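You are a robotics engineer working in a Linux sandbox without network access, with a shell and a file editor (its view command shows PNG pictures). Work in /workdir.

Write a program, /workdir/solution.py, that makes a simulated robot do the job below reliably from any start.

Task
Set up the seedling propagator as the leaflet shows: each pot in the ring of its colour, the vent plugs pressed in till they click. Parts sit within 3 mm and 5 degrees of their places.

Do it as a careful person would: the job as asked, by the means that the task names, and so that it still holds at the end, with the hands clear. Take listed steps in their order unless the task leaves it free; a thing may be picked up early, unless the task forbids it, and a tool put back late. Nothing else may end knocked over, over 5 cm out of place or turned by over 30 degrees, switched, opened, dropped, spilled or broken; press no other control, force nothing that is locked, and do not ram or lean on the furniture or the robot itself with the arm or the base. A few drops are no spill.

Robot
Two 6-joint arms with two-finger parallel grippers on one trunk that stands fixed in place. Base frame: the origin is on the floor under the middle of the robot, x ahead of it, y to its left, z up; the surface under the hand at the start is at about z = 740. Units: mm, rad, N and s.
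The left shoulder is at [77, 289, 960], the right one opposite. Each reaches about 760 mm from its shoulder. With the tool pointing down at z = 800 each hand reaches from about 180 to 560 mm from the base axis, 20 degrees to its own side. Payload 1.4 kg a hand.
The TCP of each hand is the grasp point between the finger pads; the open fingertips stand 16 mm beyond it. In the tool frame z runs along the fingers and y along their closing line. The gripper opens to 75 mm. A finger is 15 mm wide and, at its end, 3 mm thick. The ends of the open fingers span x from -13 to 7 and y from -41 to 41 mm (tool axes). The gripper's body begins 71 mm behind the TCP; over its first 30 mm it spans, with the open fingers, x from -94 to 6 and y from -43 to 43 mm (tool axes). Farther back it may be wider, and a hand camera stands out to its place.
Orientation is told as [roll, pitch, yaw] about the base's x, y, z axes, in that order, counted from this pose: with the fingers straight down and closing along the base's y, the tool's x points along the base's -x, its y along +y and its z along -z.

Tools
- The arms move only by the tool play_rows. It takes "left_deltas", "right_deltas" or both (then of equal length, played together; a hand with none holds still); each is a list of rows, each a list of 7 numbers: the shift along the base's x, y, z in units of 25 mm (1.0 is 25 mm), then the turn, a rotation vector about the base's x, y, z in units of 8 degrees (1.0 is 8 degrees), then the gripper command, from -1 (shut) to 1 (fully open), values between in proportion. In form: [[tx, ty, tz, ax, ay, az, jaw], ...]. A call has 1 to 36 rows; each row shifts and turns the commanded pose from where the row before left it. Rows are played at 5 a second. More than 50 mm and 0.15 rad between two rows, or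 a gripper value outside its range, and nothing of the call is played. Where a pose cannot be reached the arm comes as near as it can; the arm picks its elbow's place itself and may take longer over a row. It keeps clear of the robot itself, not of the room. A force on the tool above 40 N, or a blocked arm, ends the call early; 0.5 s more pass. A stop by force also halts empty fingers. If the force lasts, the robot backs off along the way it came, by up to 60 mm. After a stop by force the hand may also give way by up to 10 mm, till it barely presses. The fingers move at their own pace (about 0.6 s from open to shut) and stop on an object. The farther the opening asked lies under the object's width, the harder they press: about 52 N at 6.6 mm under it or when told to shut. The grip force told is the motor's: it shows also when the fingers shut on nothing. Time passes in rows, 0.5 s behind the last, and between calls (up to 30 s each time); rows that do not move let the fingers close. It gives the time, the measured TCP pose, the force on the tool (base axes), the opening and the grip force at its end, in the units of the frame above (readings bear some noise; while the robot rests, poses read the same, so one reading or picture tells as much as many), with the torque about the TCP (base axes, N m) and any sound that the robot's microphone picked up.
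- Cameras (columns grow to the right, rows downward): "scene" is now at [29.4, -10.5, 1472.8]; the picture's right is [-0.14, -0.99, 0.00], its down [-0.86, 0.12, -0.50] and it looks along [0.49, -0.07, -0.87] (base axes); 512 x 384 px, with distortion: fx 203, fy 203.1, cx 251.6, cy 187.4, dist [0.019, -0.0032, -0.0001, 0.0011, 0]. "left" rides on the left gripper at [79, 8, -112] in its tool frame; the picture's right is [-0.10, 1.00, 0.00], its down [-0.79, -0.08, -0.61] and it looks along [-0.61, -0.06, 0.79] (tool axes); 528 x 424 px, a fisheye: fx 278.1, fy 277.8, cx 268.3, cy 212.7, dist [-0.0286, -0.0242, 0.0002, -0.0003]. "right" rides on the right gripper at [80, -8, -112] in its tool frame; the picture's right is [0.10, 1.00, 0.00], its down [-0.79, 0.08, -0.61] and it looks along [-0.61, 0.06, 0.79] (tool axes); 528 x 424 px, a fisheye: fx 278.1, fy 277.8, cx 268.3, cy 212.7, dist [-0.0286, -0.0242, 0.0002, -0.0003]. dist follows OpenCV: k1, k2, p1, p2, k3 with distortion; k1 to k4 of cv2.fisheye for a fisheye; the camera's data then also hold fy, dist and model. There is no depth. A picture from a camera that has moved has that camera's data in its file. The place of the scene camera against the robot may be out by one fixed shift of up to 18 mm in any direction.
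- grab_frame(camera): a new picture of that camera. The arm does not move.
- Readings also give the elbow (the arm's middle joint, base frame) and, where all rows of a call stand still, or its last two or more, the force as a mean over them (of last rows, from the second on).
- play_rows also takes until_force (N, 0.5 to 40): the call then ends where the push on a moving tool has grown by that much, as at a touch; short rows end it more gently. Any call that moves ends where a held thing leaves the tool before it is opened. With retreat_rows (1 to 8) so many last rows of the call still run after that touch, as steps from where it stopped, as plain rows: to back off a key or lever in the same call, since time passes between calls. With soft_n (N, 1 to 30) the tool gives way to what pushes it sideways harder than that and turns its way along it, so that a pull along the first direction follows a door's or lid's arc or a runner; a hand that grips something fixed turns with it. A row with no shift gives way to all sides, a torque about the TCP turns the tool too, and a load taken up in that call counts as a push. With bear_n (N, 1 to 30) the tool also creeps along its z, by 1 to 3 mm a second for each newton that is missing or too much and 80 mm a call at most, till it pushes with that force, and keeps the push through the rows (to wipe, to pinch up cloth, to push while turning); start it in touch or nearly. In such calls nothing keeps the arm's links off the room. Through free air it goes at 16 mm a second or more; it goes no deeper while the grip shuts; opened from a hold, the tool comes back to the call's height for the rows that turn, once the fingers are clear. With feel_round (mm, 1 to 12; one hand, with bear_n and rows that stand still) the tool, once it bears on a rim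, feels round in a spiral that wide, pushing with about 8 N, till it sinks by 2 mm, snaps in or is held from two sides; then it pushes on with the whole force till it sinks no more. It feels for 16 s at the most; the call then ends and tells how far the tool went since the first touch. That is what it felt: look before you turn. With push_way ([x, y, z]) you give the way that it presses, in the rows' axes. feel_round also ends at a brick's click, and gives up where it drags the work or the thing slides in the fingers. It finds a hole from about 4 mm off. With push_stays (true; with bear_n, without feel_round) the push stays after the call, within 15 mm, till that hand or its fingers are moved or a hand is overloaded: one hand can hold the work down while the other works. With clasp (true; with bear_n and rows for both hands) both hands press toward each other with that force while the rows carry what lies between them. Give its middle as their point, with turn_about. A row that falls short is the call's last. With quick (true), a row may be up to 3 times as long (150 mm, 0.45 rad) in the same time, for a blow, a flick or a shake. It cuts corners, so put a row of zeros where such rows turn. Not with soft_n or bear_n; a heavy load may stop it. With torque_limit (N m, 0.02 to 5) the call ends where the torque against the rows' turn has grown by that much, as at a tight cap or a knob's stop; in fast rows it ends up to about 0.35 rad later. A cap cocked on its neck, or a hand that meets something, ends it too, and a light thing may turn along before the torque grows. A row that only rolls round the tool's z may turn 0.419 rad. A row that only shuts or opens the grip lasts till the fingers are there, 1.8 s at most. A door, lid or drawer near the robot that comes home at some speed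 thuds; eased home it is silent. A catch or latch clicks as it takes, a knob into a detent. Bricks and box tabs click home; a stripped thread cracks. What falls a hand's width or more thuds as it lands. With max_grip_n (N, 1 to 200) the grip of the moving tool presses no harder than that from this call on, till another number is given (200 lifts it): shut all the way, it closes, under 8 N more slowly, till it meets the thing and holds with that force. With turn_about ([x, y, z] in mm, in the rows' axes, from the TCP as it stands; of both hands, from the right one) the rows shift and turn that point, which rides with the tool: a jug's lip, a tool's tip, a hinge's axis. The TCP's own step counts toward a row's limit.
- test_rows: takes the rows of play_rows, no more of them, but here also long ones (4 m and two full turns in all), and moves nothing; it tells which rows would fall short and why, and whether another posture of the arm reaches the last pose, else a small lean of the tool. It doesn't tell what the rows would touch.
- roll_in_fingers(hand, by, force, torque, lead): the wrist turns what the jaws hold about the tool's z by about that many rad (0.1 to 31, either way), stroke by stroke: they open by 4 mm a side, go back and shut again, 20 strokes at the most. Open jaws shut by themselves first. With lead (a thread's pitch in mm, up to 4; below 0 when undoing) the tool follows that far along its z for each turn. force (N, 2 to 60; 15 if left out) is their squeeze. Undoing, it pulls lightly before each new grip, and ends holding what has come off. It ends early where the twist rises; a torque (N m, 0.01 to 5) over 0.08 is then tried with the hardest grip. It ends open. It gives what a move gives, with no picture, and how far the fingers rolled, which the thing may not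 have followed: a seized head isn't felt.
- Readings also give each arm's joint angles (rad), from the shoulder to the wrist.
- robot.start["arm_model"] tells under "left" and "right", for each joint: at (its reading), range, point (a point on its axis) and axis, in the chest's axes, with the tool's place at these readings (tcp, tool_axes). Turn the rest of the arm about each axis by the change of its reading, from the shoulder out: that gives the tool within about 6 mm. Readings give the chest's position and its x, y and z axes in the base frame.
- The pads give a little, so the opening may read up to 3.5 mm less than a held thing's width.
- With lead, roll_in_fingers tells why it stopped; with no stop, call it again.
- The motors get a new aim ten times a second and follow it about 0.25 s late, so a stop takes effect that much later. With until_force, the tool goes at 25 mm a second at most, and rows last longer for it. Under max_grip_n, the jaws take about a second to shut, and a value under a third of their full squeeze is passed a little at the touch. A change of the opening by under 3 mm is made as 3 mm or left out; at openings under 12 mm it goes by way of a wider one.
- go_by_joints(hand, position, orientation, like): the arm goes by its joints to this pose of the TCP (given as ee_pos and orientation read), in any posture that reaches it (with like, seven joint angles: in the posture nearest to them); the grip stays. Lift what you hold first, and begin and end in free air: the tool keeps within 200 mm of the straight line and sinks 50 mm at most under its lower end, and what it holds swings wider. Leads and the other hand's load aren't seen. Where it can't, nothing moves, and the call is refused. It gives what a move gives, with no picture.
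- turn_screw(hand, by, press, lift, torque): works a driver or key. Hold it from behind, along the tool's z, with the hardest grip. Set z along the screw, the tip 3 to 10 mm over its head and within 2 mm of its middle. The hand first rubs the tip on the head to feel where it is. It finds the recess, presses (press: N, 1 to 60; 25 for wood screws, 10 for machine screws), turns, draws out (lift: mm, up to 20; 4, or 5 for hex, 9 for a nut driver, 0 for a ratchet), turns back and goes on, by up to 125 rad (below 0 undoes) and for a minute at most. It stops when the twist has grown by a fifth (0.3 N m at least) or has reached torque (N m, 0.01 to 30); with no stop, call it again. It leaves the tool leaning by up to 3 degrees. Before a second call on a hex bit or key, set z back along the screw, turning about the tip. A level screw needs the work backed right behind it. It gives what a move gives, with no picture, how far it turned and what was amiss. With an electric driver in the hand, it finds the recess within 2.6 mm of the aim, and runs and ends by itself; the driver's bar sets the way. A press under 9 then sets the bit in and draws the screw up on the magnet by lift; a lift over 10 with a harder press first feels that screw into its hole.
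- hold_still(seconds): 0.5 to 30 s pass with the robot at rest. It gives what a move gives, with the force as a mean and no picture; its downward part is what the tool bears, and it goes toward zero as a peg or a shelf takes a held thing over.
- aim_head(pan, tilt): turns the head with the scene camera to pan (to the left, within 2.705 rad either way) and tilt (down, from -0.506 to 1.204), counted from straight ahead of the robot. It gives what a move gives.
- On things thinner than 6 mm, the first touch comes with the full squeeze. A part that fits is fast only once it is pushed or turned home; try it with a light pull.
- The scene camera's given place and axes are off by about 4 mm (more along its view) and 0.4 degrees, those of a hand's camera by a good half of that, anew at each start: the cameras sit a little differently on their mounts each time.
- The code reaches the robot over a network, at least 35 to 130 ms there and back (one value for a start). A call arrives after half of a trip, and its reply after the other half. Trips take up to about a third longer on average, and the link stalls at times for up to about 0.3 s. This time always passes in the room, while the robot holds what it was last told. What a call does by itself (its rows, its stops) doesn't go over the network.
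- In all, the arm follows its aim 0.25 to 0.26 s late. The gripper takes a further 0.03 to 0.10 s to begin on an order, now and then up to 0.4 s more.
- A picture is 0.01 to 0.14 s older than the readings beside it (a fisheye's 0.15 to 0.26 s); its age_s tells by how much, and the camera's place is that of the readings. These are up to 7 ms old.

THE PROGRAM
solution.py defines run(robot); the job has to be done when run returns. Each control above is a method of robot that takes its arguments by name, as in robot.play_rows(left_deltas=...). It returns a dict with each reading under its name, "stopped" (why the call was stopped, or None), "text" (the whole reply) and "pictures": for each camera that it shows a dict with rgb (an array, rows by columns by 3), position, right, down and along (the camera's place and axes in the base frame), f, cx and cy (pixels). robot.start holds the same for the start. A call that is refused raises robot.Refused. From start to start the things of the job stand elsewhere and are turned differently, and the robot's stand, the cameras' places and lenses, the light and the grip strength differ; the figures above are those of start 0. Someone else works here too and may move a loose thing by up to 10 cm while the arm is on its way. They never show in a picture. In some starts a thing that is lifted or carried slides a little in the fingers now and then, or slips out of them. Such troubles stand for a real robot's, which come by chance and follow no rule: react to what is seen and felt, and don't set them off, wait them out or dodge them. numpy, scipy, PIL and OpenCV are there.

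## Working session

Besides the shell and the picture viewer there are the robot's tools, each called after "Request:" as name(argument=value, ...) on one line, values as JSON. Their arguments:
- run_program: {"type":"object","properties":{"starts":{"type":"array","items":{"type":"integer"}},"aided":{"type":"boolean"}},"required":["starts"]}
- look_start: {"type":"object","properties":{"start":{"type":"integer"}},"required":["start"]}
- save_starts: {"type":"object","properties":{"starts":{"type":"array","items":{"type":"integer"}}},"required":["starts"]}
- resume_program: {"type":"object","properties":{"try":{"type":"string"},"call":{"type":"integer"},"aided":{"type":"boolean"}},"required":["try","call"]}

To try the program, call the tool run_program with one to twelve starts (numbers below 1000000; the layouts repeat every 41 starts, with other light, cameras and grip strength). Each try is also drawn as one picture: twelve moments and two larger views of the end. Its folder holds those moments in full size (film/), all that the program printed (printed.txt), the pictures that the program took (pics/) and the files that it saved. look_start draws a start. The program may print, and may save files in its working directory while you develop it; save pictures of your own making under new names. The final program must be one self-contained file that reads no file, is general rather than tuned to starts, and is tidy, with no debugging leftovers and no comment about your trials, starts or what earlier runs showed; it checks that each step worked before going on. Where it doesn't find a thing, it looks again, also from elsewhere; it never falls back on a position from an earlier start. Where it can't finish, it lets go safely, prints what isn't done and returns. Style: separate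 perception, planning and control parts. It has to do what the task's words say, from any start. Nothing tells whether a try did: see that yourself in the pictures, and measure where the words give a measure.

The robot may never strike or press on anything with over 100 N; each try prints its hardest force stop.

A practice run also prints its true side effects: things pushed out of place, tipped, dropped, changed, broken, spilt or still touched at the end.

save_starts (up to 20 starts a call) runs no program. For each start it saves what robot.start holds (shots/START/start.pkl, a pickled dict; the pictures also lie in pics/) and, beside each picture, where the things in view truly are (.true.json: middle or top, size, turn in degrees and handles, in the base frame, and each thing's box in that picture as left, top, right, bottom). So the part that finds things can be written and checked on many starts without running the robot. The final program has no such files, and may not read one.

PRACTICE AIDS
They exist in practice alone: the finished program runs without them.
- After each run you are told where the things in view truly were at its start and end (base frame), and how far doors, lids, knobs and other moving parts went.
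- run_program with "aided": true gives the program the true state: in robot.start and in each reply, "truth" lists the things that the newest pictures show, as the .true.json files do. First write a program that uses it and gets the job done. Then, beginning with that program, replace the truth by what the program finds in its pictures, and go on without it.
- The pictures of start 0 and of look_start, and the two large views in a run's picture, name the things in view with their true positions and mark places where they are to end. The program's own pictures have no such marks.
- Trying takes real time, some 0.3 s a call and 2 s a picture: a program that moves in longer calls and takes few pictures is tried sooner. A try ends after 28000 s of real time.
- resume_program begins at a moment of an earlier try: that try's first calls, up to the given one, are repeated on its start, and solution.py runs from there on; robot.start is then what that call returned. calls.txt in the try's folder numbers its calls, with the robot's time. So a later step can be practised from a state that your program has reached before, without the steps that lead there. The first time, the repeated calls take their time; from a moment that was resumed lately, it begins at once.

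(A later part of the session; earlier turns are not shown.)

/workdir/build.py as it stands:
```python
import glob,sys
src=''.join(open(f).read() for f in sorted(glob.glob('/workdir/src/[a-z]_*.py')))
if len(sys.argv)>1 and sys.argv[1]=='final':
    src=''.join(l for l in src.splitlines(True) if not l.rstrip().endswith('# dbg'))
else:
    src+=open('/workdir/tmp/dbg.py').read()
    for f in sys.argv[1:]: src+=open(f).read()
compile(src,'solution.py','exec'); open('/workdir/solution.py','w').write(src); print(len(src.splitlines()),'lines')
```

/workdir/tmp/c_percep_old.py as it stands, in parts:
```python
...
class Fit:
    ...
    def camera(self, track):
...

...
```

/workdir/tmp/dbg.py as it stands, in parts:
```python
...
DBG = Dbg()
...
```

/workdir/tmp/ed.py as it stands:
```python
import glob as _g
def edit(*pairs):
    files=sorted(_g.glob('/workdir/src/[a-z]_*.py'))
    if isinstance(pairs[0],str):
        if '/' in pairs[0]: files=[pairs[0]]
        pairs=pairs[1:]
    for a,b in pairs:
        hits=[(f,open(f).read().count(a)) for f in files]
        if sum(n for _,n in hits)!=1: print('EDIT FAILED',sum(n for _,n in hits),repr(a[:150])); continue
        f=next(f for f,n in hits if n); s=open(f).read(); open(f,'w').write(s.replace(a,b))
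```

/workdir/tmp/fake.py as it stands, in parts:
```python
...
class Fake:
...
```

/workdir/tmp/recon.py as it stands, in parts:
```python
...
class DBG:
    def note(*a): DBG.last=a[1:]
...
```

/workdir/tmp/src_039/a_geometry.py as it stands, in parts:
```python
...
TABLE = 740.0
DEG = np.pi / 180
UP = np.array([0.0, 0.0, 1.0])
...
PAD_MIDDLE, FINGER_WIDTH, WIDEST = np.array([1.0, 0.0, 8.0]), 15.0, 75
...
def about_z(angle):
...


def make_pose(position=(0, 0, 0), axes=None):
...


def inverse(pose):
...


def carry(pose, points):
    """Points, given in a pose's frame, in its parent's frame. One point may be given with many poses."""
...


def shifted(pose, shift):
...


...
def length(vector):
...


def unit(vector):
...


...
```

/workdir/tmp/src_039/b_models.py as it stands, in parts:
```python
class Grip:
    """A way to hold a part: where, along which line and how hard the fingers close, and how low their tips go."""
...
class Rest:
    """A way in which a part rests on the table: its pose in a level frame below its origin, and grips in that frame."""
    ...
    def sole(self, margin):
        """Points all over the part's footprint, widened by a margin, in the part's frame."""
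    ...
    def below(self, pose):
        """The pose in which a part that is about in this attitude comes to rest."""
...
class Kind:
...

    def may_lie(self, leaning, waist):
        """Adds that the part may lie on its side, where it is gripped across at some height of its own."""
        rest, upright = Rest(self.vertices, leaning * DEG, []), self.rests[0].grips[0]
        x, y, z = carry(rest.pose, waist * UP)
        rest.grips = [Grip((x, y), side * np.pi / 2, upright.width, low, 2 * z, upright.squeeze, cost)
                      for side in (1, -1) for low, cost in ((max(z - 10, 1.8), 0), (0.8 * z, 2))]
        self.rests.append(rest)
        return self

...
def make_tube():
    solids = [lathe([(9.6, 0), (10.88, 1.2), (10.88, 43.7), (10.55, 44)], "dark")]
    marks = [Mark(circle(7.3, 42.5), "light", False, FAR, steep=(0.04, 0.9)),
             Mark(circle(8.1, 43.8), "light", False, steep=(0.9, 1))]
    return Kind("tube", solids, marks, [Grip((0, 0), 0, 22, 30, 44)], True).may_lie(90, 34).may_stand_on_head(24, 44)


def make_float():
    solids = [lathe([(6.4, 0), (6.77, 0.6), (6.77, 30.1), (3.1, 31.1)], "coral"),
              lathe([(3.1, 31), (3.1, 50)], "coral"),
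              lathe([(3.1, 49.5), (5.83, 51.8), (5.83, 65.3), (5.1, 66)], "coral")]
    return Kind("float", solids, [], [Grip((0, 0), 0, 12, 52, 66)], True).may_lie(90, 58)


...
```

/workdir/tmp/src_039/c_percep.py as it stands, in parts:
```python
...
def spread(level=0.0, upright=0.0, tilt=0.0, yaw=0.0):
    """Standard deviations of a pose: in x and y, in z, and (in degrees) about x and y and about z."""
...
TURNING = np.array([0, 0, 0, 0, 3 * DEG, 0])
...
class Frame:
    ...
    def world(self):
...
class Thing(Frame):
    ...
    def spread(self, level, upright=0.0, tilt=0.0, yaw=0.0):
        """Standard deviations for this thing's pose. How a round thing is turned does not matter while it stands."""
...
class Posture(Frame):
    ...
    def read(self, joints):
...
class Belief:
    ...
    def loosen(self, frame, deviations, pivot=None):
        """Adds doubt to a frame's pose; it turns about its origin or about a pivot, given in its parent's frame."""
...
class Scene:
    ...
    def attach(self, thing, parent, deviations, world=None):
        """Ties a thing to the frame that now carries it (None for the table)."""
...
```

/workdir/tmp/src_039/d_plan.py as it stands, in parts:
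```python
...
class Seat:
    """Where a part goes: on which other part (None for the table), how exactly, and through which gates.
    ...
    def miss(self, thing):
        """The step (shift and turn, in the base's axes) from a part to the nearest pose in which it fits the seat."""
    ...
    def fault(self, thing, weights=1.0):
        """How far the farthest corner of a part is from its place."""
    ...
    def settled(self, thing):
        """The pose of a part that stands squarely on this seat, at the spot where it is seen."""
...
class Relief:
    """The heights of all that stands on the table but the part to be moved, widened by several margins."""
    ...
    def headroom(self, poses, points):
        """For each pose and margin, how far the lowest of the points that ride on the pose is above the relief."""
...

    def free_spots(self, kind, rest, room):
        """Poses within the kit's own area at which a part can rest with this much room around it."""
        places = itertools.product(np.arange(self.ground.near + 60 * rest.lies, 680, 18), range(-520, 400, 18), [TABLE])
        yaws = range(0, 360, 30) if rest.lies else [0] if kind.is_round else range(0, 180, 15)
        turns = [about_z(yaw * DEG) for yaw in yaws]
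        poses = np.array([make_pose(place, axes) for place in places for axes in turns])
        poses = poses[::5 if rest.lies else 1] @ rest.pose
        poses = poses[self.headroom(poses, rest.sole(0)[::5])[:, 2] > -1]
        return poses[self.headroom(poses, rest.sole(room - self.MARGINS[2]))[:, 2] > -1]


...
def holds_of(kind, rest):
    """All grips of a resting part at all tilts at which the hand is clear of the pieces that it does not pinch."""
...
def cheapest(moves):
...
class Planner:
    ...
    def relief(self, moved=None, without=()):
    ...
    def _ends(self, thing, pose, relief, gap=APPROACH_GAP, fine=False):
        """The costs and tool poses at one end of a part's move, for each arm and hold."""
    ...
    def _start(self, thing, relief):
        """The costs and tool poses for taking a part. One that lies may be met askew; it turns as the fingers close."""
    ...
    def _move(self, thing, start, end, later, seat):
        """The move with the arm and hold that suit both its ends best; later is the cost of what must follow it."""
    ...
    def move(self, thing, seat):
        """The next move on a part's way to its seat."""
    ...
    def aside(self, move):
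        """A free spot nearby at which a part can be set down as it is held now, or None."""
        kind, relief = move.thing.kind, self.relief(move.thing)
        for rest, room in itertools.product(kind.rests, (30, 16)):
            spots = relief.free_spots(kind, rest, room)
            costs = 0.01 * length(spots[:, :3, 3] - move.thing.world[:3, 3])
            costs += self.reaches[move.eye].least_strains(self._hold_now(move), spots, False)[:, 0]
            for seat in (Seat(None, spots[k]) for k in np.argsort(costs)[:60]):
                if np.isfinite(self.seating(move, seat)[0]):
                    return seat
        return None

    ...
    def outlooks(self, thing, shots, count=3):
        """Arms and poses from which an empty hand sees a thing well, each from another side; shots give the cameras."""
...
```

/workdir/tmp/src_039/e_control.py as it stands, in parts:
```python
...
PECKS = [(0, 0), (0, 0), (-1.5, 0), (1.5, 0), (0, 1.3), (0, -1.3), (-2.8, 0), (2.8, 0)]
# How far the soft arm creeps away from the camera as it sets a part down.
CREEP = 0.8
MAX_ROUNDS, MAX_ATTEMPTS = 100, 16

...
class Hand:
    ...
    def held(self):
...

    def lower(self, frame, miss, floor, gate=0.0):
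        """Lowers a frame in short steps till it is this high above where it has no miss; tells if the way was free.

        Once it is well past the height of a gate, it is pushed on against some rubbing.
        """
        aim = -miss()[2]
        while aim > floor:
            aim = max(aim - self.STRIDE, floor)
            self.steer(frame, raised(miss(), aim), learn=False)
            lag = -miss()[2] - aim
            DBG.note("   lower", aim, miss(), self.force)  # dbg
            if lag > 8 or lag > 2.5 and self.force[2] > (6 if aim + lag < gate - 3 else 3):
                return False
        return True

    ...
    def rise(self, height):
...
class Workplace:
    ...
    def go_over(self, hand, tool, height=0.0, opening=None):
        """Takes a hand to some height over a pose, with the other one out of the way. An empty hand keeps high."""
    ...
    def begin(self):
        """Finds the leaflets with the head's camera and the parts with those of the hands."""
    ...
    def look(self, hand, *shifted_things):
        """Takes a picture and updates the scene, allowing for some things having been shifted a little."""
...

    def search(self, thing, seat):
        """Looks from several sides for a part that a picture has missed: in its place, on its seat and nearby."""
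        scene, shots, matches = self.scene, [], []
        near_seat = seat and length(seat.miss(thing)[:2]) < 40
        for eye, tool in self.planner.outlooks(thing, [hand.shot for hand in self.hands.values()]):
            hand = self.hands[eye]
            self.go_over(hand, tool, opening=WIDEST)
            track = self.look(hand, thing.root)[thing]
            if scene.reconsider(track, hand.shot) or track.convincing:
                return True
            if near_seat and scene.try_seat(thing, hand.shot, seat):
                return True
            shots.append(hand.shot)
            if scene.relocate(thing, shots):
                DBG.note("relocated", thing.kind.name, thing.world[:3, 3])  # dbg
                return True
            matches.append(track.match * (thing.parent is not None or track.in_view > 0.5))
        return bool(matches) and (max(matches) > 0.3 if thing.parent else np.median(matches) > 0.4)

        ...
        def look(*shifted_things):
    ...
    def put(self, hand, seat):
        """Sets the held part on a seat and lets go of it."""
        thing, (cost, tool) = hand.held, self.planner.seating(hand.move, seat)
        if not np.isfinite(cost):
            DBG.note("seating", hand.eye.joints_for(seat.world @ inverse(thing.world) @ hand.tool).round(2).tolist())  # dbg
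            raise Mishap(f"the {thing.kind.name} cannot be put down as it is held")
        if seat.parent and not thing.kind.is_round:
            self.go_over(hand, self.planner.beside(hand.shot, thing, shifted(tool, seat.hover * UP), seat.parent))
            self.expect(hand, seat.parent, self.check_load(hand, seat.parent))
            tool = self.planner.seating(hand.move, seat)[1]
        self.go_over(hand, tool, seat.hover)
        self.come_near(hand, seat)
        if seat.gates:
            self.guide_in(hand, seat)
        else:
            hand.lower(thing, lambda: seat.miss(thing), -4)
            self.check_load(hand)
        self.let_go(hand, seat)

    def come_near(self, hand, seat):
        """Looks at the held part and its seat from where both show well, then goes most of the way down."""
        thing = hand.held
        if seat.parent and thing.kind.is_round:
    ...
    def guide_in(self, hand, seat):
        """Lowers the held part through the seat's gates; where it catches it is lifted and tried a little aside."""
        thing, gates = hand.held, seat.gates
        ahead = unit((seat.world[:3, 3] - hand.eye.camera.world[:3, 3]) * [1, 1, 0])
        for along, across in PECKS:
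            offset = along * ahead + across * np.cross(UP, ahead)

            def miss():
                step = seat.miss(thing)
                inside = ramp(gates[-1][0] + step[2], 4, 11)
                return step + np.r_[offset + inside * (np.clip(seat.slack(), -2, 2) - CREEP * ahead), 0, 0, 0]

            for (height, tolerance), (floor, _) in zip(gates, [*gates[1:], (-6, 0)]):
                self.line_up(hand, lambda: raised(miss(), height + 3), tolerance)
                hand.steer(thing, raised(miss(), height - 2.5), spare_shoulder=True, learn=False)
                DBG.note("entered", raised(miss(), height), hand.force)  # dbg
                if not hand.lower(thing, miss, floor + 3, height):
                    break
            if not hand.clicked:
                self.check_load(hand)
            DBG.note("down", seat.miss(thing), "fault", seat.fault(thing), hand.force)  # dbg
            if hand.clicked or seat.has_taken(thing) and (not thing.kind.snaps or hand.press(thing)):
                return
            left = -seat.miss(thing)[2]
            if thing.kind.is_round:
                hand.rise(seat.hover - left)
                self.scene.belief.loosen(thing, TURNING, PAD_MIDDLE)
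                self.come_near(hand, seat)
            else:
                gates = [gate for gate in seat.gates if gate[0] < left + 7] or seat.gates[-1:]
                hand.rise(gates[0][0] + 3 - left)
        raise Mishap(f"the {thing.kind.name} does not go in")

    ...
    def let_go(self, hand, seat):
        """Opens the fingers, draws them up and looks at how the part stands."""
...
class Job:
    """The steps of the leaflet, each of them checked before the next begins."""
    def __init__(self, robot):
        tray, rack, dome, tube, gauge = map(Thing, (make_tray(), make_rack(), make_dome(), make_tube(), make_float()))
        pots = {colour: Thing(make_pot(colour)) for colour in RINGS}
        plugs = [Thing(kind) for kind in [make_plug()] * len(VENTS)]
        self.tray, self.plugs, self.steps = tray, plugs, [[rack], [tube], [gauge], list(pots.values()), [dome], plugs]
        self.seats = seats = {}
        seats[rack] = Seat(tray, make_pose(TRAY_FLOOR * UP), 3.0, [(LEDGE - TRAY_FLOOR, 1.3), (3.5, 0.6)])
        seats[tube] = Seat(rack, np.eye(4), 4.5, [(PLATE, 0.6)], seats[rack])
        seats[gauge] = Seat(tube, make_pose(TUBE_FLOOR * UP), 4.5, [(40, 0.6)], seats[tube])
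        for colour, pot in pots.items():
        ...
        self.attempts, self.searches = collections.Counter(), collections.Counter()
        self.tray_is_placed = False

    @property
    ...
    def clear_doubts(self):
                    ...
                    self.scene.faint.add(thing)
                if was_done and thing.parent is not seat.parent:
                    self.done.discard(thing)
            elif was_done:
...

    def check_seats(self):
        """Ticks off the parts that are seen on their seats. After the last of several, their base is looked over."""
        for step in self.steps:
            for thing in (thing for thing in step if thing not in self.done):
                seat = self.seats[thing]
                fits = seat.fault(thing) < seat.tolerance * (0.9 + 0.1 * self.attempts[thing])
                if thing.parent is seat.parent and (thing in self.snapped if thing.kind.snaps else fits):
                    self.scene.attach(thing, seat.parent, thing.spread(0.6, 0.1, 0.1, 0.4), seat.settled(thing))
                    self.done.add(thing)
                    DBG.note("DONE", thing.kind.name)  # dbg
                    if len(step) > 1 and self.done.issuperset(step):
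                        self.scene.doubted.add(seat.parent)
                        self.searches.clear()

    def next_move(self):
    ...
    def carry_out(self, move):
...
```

```bash
cd /workdir && cat > tmp/e.py <<'E'
exec(open('tmp/ed.py').read())
edit(
('''# How far the soft arm creeps away from the camera as it sets a part down.
CREEP = 0.8
''','''# The soft arm creeps away from the camera as a part touches, so small and large parts are aimed this much short.
CREEP, LARGE_CREEP = 0.8, 1.3
'''),
('''    def lower(self, frame, miss, floor, gate=0.0):
        """Lowers a frame in short steps till it is this high above where it has no miss; tells if the way was free.

        Once it is well past the height of a gate, it is pushed on against some rubbing.
        """
        aim = -miss()[2]
        while aim > floor:
            aim = max(aim - self.STRIDE, floor)
''','''    def lower(self, frame, miss, floor, gate=0.0, stray=np.inf):
        """Lowers a frame in short steps till it is this high above where it has no miss; tells if the way was free.

        A frame that has caught lags, bears force or strays aside. Well past a gate it is pushed on against rubbing.
        """
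        aim = -miss()[2]
        while aim > floor:
            if length(miss()[:2]) > stray:
                return False
            aim = max(aim - self.STRIDE, floor)
'''),
('''        self.let_go(hand, seat)

    def come_near''','''        self.let_go(hand, seat)
        if seat.parent and not thing.kind.is_round:
            self.look_over(thing, seat)

    def come_near'''),
('''        """Lowers the held part through the seat's gates; where it catches it is lifted and tried a little aside."""
        thing, gates = hand.held, seat.gates
        ahead = unit((seat.world[:3, 3] - hand.eye.camera.world[:3, 3]) * [1, 1, 0])
        for along, across in PECKS:
            offset = along * ahead + across * np.cross(UP, ahead)

''','''        """Lowers the held part through the seat's gates; where it catches it is lifted and tried a little aside.

        A large part that keeps catching on its last gate is left resting there, to be taken anew.
        """
        thing, gates, large = hand.held, seat.gates, not hand.held.kind.is_round
        ahead, lesson = unit((seat.world[:3, 3] - hand.eye.camera.world[:3, 3]) * [1, 1, 0]), np.zeros(3)
        for tried, (along, across) in enumerate(PECKS, 1):
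            offset = along * ahead + across * np.cross(UP, ahead) + large * (lesson - LARGE_CREEP * ahead)
            offset /= max(length(offset) / 2.8, 1)

'''),
('''                if not hand.lower(thing, miss, floor + 3, height):''','''                if not hand.lower(thing, miss, floor + 3, height, 3 + 2.5 * tolerance):'''),
('''            left = -seat.miss(thing)[2]
            if thing.kind.is_round:
                hand.rise(seat.hover - left)
                self.scene.belief.loosen(thing, TURNING, PAD_MIDDLE)
                self.come_near(hand, seat)
            else:
''','''            left, lesson = -seat.miss(thing)[2], seat.miss(thing)[:3] * [0.4, 0.4, 0]
            if not large:
                hand.rise(seat.hover - left)
                self.scene.belief.loosen(thing, TURNING, PAD_MIDDLE)
                self.come_near(hand, seat)
            elif tried >= 4 and left < gates[-1][0] + 2:
                return
            else:
'''),
('''    def search(self, thing, seat):
        """Looks from several sides for a part that a picture has missed: in its place, on its seat and nearby."""
        scene, shots, matches = self.scene, [], []
        near_seat = seat and length(seat.miss(thing)[:2]) < 40
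        for eye, tool in self.planner.outlooks(thing, [hand.shot for hand in self.hands.values()]):
            hand = self.hands[eye]
            self.go_over(hand, tool, opening=WIDEST)
            track = self.look(hand, thing.root)[thing]
''','''    def go_round(self, thing):
        """Takes an empty hand to one good viewpoint of a thing after the other, and yields the hand at each."""
        for eye, tool in self.planner.outlooks(thing, [hand.shot for hand in self.hands.values()]):
            self.go_over(self.hands[eye], tool, opening=WIDEST)
            yield self.hands[eye]

    def look_over(self, thing, seat):
        """Looks from elsewhere at a large part that seems to sit badly, as it hides its base from straight above."""
        hands = self.go_round(seat.parent)
        while seat.fault(thing) > 0.9 * seat.tolerance and (hand := next(hands, None)):
            self.look(hand, thing, seat.parent)
            DBG.note("looked over", seat.miss(thing), "fault", seat.fault(thing))  # dbg

    def search(self, thing, seat):
        """Looks from several sides for a part that a picture has missed: in its place, on its seat and nearby."""
        scene, shots, matches = self.scene, [], []
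        near_seat = seat and length(seat.miss(thing)[:2]) < 40
        if thing.parent and thing.kind.is_round and not thing.kind.snaps:
            scene.belief.loosen(thing, spread(tilt=6), carry(seat.pose, seat.gates[-1][0] * UP))
        for hand in self.go_round(thing):
            track = self.look(hand, thing.root)[thing]
'''),
('''                if was_done and thing.parent is not seat.parent:
''','''                if was_done and (thing.parent is not seat.parent or thing is self.latest and not self.sits(thing)):
'''),
('''    def check_seats(self):
        """Ticks off the parts that are seen on their seats. After the last of several, their base is looked over."""
        for step in self.steps:
            for thing in (thing for thing in step if thing not in self.done):
                seat = self.seats[thing]
                fits = seat.fault(thing) < seat.tolerance * (0.9 + 0.1 * self.attempts[thing])
                if thing.parent is seat.parent and (thing in self.snapped if thing.kind.snaps else fits):
                    self.scene.attach(thing, seat.parent, thing.spread(0.6, 0.1, 0.1, 0.4), seat.settled(thing))
                    self.done.add(thing)
                    DBG.note("DONE", thing.kind.name)  # dbg
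                    if len(step) > 1 and self.done.issuperset(step):
                        self.scene.doubted.add(seat.parent)
                        self.searches.clear()
''','''    def sits(self, thing):
        seat = self.seats[thing]
        fits = seat.fault(thing) < seat.tolerance * (0.9 + 0.1 * self.attempts[thing])
        return thing.parent is seat.parent and (thing in self.snapped if thing.kind.snaps else fits)

    def check_seats(self):
        """Ticks off the parts that are seen on their seats. After the last of several, their base is looked over."""
        for step in self.steps:
            for thing in (thing for thing in step if thing not in self.done and self.sits(thing)):
                seat, self.latest = self.seats[thing], thing
                self.scene.attach(thing, seat.parent, thing.spread(0.6, 0.1, 0.1, 0.4), seat.settled(thing))
                self.done.add(thing)
                DBG.note("DONE", thing.kind.name)  # dbg
                if len(step) > 1 and self.done.issuperset(step):
                    self.scene.doubted.add(seat.parent)
                    self.searches.clear()
'''),
('''        self.tray_is_placed = False
''','''        self.tray_is_placed, self.latest = False, None
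'''),
# free spots
('''        poses = poses[::5 if rest.lies else 1] @ rest.pose
        poses = poses[self.headroom(poses, rest.sole(0)[::5])[:, 2] > -1]
''','''        poses = np.concatenate([poses[::5 if rest.lies else 1] @ rest.pose, np.reshape(also, (-1, 4, 4))])
        poses = poses[self.headroom(poses, rest.sole(0)[::5])[:, 2] > -1]
'''),
('''    def free_spots(self, kind, rest, room):
        """Poses within the kit's own area at which a part can rest with this much room around it."""''',
'''    def free_spots(self, kind, rest, room, also=()):
        """Poses all over the kit's own area, and given ones, at which a part can rest with this much room around it."""'''),
('''        for rest, room in itertools.product(kind.rests, (30, 16)):
            spots = relief.free_spots(kind, rest, room)
''','''        for rest, room in itertools.product(kind.rests, (30, 16, 10)):
            spots = relief.free_spots(kind, rest, room, rest.below(move.start @ inverse(move.hold)))
'''),
# lying grips
('''    def may_lie(self, leaning, waist):
        """Adds that the part may lie on its side, where it is gripped across at some height of its own."""
        rest, upright = Rest(self.vertices, leaning * DEG, []), self.rests[0].grips[0]
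        x, y, z = carry(rest.pose, waist * UP)
        rest.grips = [Grip((x, y), side * np.pi / 2, upright.width, low, 2 * z, upright.squeeze, cost)
                      for side in (1, -1) for low, cost in ((max(z - 10, 1.8), 0), (0.8 * z, 2))]
''','''    def may_lie(self, leaning, *waists):
        """Adds that the part may lie on its side, where it is gripped across at one of some heights, the first best."""
        rest, upright = Rest(self.vertices, leaning * DEG, []), self.rests[0].grips[0]
        for rank, (x, y, z) in enumerate(carry(rest.pose, np.outer(waists, UP))):
            rest.grips += [Grip((x, y), side * np.pi / 2, upright.width, low, 2 * z, upright.squeeze, cost + 8 * rank)
                           for side in (1, -1) for low, cost in ((max(z - 10, 1.8), 0), (0.8 * z, 2))]
'''),
('.may_lie(90, 34).may_stand','.may_lie(90, 34, 6).may_stand'),
('.may_lie(90, 58)','.may_lie(90, 58, 8)'),
)
E
python tmp/e.py; awk 'length>120{print FILENAME": "FNR}' src/*.py; python build.py; cat tmp/fake_lie2.py; sed -n 1,61p tmp/fake.py | cut -c1-260
```

```text
src/c_percep.py: 598
src/c_percep.py: 614
src/c_percep.py: 638
src/e_control.py: 392
2322 lines
# planner on lying parts, perception stubbed: START seed
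import sys; args=sys.argv[1:]; sys.argv=sys.argv[:1]+["lie2"]
src=open('/workdir/tmp/fake.py').read(); exec(src[:src.index('import io')])
import io
_sv=Scene.survey
def sv(self,shots,least=0):
    _sv(self,shots)
    for t in self.parts:
        if t.kind.name in('float','tube','plug','blue pot'):
            k=1 if t.kind.name!='plug' or rng.random()<.5 else 2
            p=make_pose(t.world[:3,3],about_z(rng.uniform(0,6.3)))@t.kind.rests[k].pose
            t.pose=shifted(p,(t.world[:3,3]-carry(p,t.kind.hull.centre))*[1,1,0])
            OUT.append(f'[{t.kind.name[:2]}{k} {t.pose[:2,3].round()} {np.degrees(np.arctan2(*t.pose[1::-1,2])).round()}]')
Scene.survey=sv
for n in map(int,args):
    rng=np.random.default_rng(n); R=Fake(n); t0=time.time(); OUT=[]; b=io.StringIO()
    with contextlib.redirect_stdout(b): run(R)
    print(n,'cpu',round(time.time()-t0),*OUT,*[l for l in b.getvalue().splitlines() if not l.startswith(('leaflet','The prop'))],flush=True)
# control-flow test: kinematic robot with dead bands, perception stubbed out
import os,sys,pickle
exec(open('/workdir/tmp/dev.py').read()); d=f'/tmp/fk{sys.argv[1]}'; os.makedirs(d,exist_ok=True); os.chdir(d); exec(open('/workdir/tmp/dbg.py').read())
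class Fake:
    class Refused(Exception): pass
    def __init__(s,n):
        s.start=pickle.load(open(f'/workdir/shots/{n}/start.pkl','rb')); s.n=n; s.t=0; s.calls=0; s.pics=0
        s.cmd={a:tool_of(s.start,a) for a in('left','right')}; s.q={a:Arm(a).inverse(s.cmd[a]) for a in s.cmd}; s.op={a:75 for a in s.cmd}; s.width=0; s.low=1e9
    def reply(s):
        r=dict(time=s.t,stopped=None,text='',heard='snap' if s.click else None,pictures=s.start['pictures'])
        for a in s.cmd:
            T=Arm(a).forward(s.q[a]); r[a+'_ee_pos']=T[:3,3]; r[a+'_orientation']=Rotation.from_matrix(T[:3,:3]@FINGERS_DOWN).as_euler('xyz'); r[a+'_opening']=s.op[a]; r[a+'_joint angles']=np.insert(s.q[a],2,0); r[a+'_contact_force']=[0,0,0]
        return r
    click=False
    def play_rows(s,left_deltas=None,right_deltas=None,**kw):
        s.calls+=1
        for a,rows in(('left',left_deltas),('right',right_deltas)):
            if rows is None: continue
            assert 1<=len(rows)<=36; A=Arm(a)
            for r in rows:
                r=np.array(r); assert length(r[:3])*25<=50 and length(r[3:6])*8*DEG<=0.15 and -1<=r[6]<=1 and np.isfinite(r).all()
                s.cmd[a]=nudged(s.cmd[a],np.r_[r[:3]*25,r[3:6]*8*DEG]); g=A.inverse(s.cmd[a])
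                if A.margin(g)<-0.01: print('LIMIT',g)
                B=Hand.BAND; s.q[a]=np.clip(s.q[a],g-B,g+B); s.t+=0.2
                s.op[a]=(r[6]+1)*37.5 or s.width
        s.t+=0.6; return s.reply()
    def grab_frame(s,camera): s.pics+=1; return s.reply()
    def aim_head(s,**k): return s.reply()
    hold_still=aim_head
    def go_by_joints(s,hand,**k): print('GOBY'); s.cmd[hand]=Arm(hand).forward(s.q[hand]); return s.reply()
def _obs(self,shot):
    out={}
    for t in self.things: k=out[t]=Track(t); k.count=200; k.match=k.fill=k.seen=0.9
    self.doubted.clear()
    return out
def _survey(self,shots,least=0):
    T=truth(R.n)
    for t in self.parts:
        k=next(i for i,(n,_) in enumerate(T) if n==t.kind.name); self.attach(t,None,spread(1),T.pop(k)[1])
def _refit(self,thing,shot,parent,poses,dev,*a,**k):
    if a: return False
    self.attach(thing,parent,dev,parent.world@poses[0]); return True
Scene.observe=_obs; Scene.survey=_survey; Scene.calibrate=lambda s,shot:True; Scene.try_slides=lambda *a:False; Scene.try_seat=lambda self,thing,shot,seat:_refit(self,thing,shot,seat.parent,[inverse(seat.parent.world)@nudged(thing.world,seat.miss(thing))],thin
_aw=View._against_wood; View._against_wood=lambda s,c:_aw(s,c) if isinstance(s,HeadView) else (np.zeros((2,2,2)),np.zeros((2,2)))
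_take=Workplace.take
def take(self,move): R.width=move.grip.width; return _take(self,move)
Workplace.take=take
_press=Hand.press
def press(self,*a):
    R.click=True; r=_press(self,*a); R.click=False; return r
Hand.press=press
_lower=Hand.lower
Hand.lower=lambda s,f,m,floor,*a:_lower(s,f,m,max(floor,0),*a)
_mv=DBG.move
def mv(t,m): OUT.append(f'{t.kind.name[:2]}:{m.eye.arm.side[0]}{m.grip.width}/{round(np.degrees(np.arcsin(-m.hold[2,0])))}({m.cost:.1f})'+('' if m.seat.parent else '>')); _mv(t,m)
DBG.move=mv
import io
for n in map(int,sys.argv[1:]):
    R=Fake(n); t0=time.time(); OUT=[]; b=io.StringIO()
    with contextlib.redirect_stdout(b): run(R)
    print(n,'sim',round(R.t),'calls',R.calls,'pics',R.pics,'cpu',round(time.time()-t0),*OUT,*[l for l in b.getvalue().splitlines() if not l.startswith(('leaflet','The prop'))],flush=True)
```

```bash
cd /workdir && export OMP_NUM_THREADS=1 OPENBLAS_NUM_THREADS=1 && cat > tmp/deck_lie.py <<'E'
# planner only: can a lying part near the deck be taken at all
import sys; args=sys.argv[1:]; sys.argv=sys.argv[:1]+["lie3"]
src=open('/workdir/tmp/fake.py').read(); exec(src[:src.index('import io')])
R=Fake(11); job=Job(R); job.place.begin(); P=job.place.planner; S=job.scene
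for name,k in [('tube',1),('float',1),('blue pot',1),('plug',1),('plug',2),('tube',0),('plug',0),('blue pot',0)]:
    t=[t for t in S.parts if t.kind.name==name][0]; keep=t.pose; rel=Relief(P.ground,[],None); out=[]
    for x in (175,185,195,205,220):
        n=a=b=0
        for y in (-330,-150,0,120,230):
            for yaw in range(0,360,30 if k else 360):
                p=make_pose([x,y,TABLE],about_z(yaw*DEG))@t.kind.rests[k].pose
                t.pose=shifted(p,([x,y,0]-carry(p,t.kind.hull.centre))*[1,1,0])
                c=P._start(t,Relief(P.ground,[t],t))[0]; g=holds_of(t.kind,t.rest).costs; n+=1; a+=np.isfinite(c[:,g<7]).any(); b+=np.isfinite(c).any()
        out.append(f'x{x}: {a/n:.2f}/{b/n:.2f}')
    t.pose=keep; print(name,k,*out,flush=True)
E
time python tmp/deck_lie.py; grep -n "def hand_points" -A22 src/b_models.py
```

```text
tube 1 x175: 0.08/0.48 x185: 0.25/0.67 x195: 0.42/1.00 x205: 1.00/1.00 x220: 1.00/1.00
float 1 x175: 0.25/0.80 x185: 0.42/0.97 x195: 0.42/0.98 x205: 0.75/1.00 x220: 1.00/1.00
blue pot 1 x175: 0.00/0.00 x185: 0.25/0.25 x195: 0.50/0.50 x205: 0.83/0.83 x220: 1.00/1.00
plug 1 x175: 0.00/0.00 x185: 0.25/0.25 x195: 0.67/0.67 x205: 0.97/0.97 x220: 1.00/1.00
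plug 2 x175: 0.00/0.00 x185: 0.25/0.25 x195: 0.83/0.83 x205: 1.00/1.00 x220: 1.00/1.00
tube 0 x175: 0.00/0.00 x185: 1.00/1.00 x195: 1.00/1.00 x205: 1.00/1.00 x220: 1.00/1.00
plug 0 x175: 0.00/0.00 x185: 1.00/1.00 x195: 1.00/1.00 x205: 1.00/1.00 x220: 1.00/1.00
blue pot 0 x175: 0.00/0.00 x185: 1.00/1.00 x195: 1.00/1.00 x205: 1.00/1.00 x220: 1.00/1.00
225:def hand_points(*openings):
226-    """Points on the fingers, and on the body, the wrist and the camera with some room around, in the tool's frame."""
227-    points = []
228-    for opening, z in itertools.product(openings, (15, 11, 6, 0, -8, -18, -30, -42)):
229-        back, front, thick = (np.interp(-z, -FINGER_CUTS[:, 0], FINGER_CUTS[:, k]) for k in (1, 2, 3))
230-        points += [(x, side * (opening / 2 + y), z) for x in np.linspace(back, front, 3) for y in (0, thick)
231-                   for side in (1, -1)]
232-    points += [(x, y, z) for x, z in np.linspace([-97, -55], [12, -63], 5) for y in np.linspace(-60, 60, 6)]
233-    points += itertools.product([-100, 12], np.linspace(-60, 60, 6), [-105])
234-    points += itertools.product([5], [-30, 0, 30], [-140, -180, -220, -260])
235-    points += [(x, y, z) for x, y, _ in circle(90, 0, (-44, 0), 14)[3:12] for z in (-132, -200)]
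236-    points += [(87 + x, y, z - 122) for x, z, _ in circle(25, 0, count=8) for y in (-28, 0, 28)]
237-    return np.array(points, float)
238-
239-
240-class Arm:
241-    """The kinematics of one arm."""
242-    LIMITS = np.array([[-2.583, -1.536, 0.42, -1.536, 0.035, -2.059], [3.019, 2.059, 3.054, 1.536, 3.107, 2.059]]).T
243-    STIFFNESS = 1000 * np.array([80.0, 80, 80, 10, 10, 10])
244-    SHOULDER, UPPER, FORE, WRIST, TOOL = 20, 264, np.array([245, 0, 60]), 74, np.array([44, 0, 166.3])
245-    FLANGE = np.array([[0, 0, 1], [0, 1, 0], [-1, 0, 0]], float)
246-
247-    def __init__(self, side):
real	3m0.887s
user	3m0.298s
sys	0m0.472s
```

```bash
cd /workdir && export OMP_NUM_THREADS=1 OPENBLAS_NUM_THREADS=1 && cat > tmp/exp_rack.py <<'E'

# practice only: takes the rack out again and again, and moves the tray in between
_check=Job.check_seats
class Enough(Exception): pass
def away(job,thing,rng,slack):
    P=job.place.planner; relief=P.relief(thing); spots=relief.free_spots(thing.kind,thing.kind.rests[0],24); start=P._ends(thing,thing.world,relief)
    moves=[P._move(thing,start,P._ends(thing,s,relief),0,Seat(None,s)) for s in spots[rng.permutation(len(spots))[:60]]]
    good=[m for m in moves if m.cost<=cheapest(moves).cost+slack]
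    if good and np.isfinite(good[0].cost): job.attempts[thing]=0; job.carry_out(good[0]); job.attempts[thing]=0
def check(self):
    _check(self); rack=self.steps[0][0]
    if rack in self.done:
        self.cycles=getattr(self,'cycles',0)+1; rng=np.random.default_rng(self.cycles)
        if self.cycles>=6: raise Enough('enough')
        self.done.discard(rack); away(self,rack,rng,2)
        if self.cycles%2==0: away(self,self.tray,rng,1.5)
Job.check_seats=check
E
python build.py && python tmp/smoke.py 028_start6 30 2 && python build.py tmp/exp_rack.py
```

```text
2322 lines
Trying again: the rack cannot be put down as it is held.
 132.4 closed 26 26
 132.4   #30 m2 rack 466/0.90 e[ 0.4 -4.4  0.6]y-0.4t0.1/0

2339 lines
```

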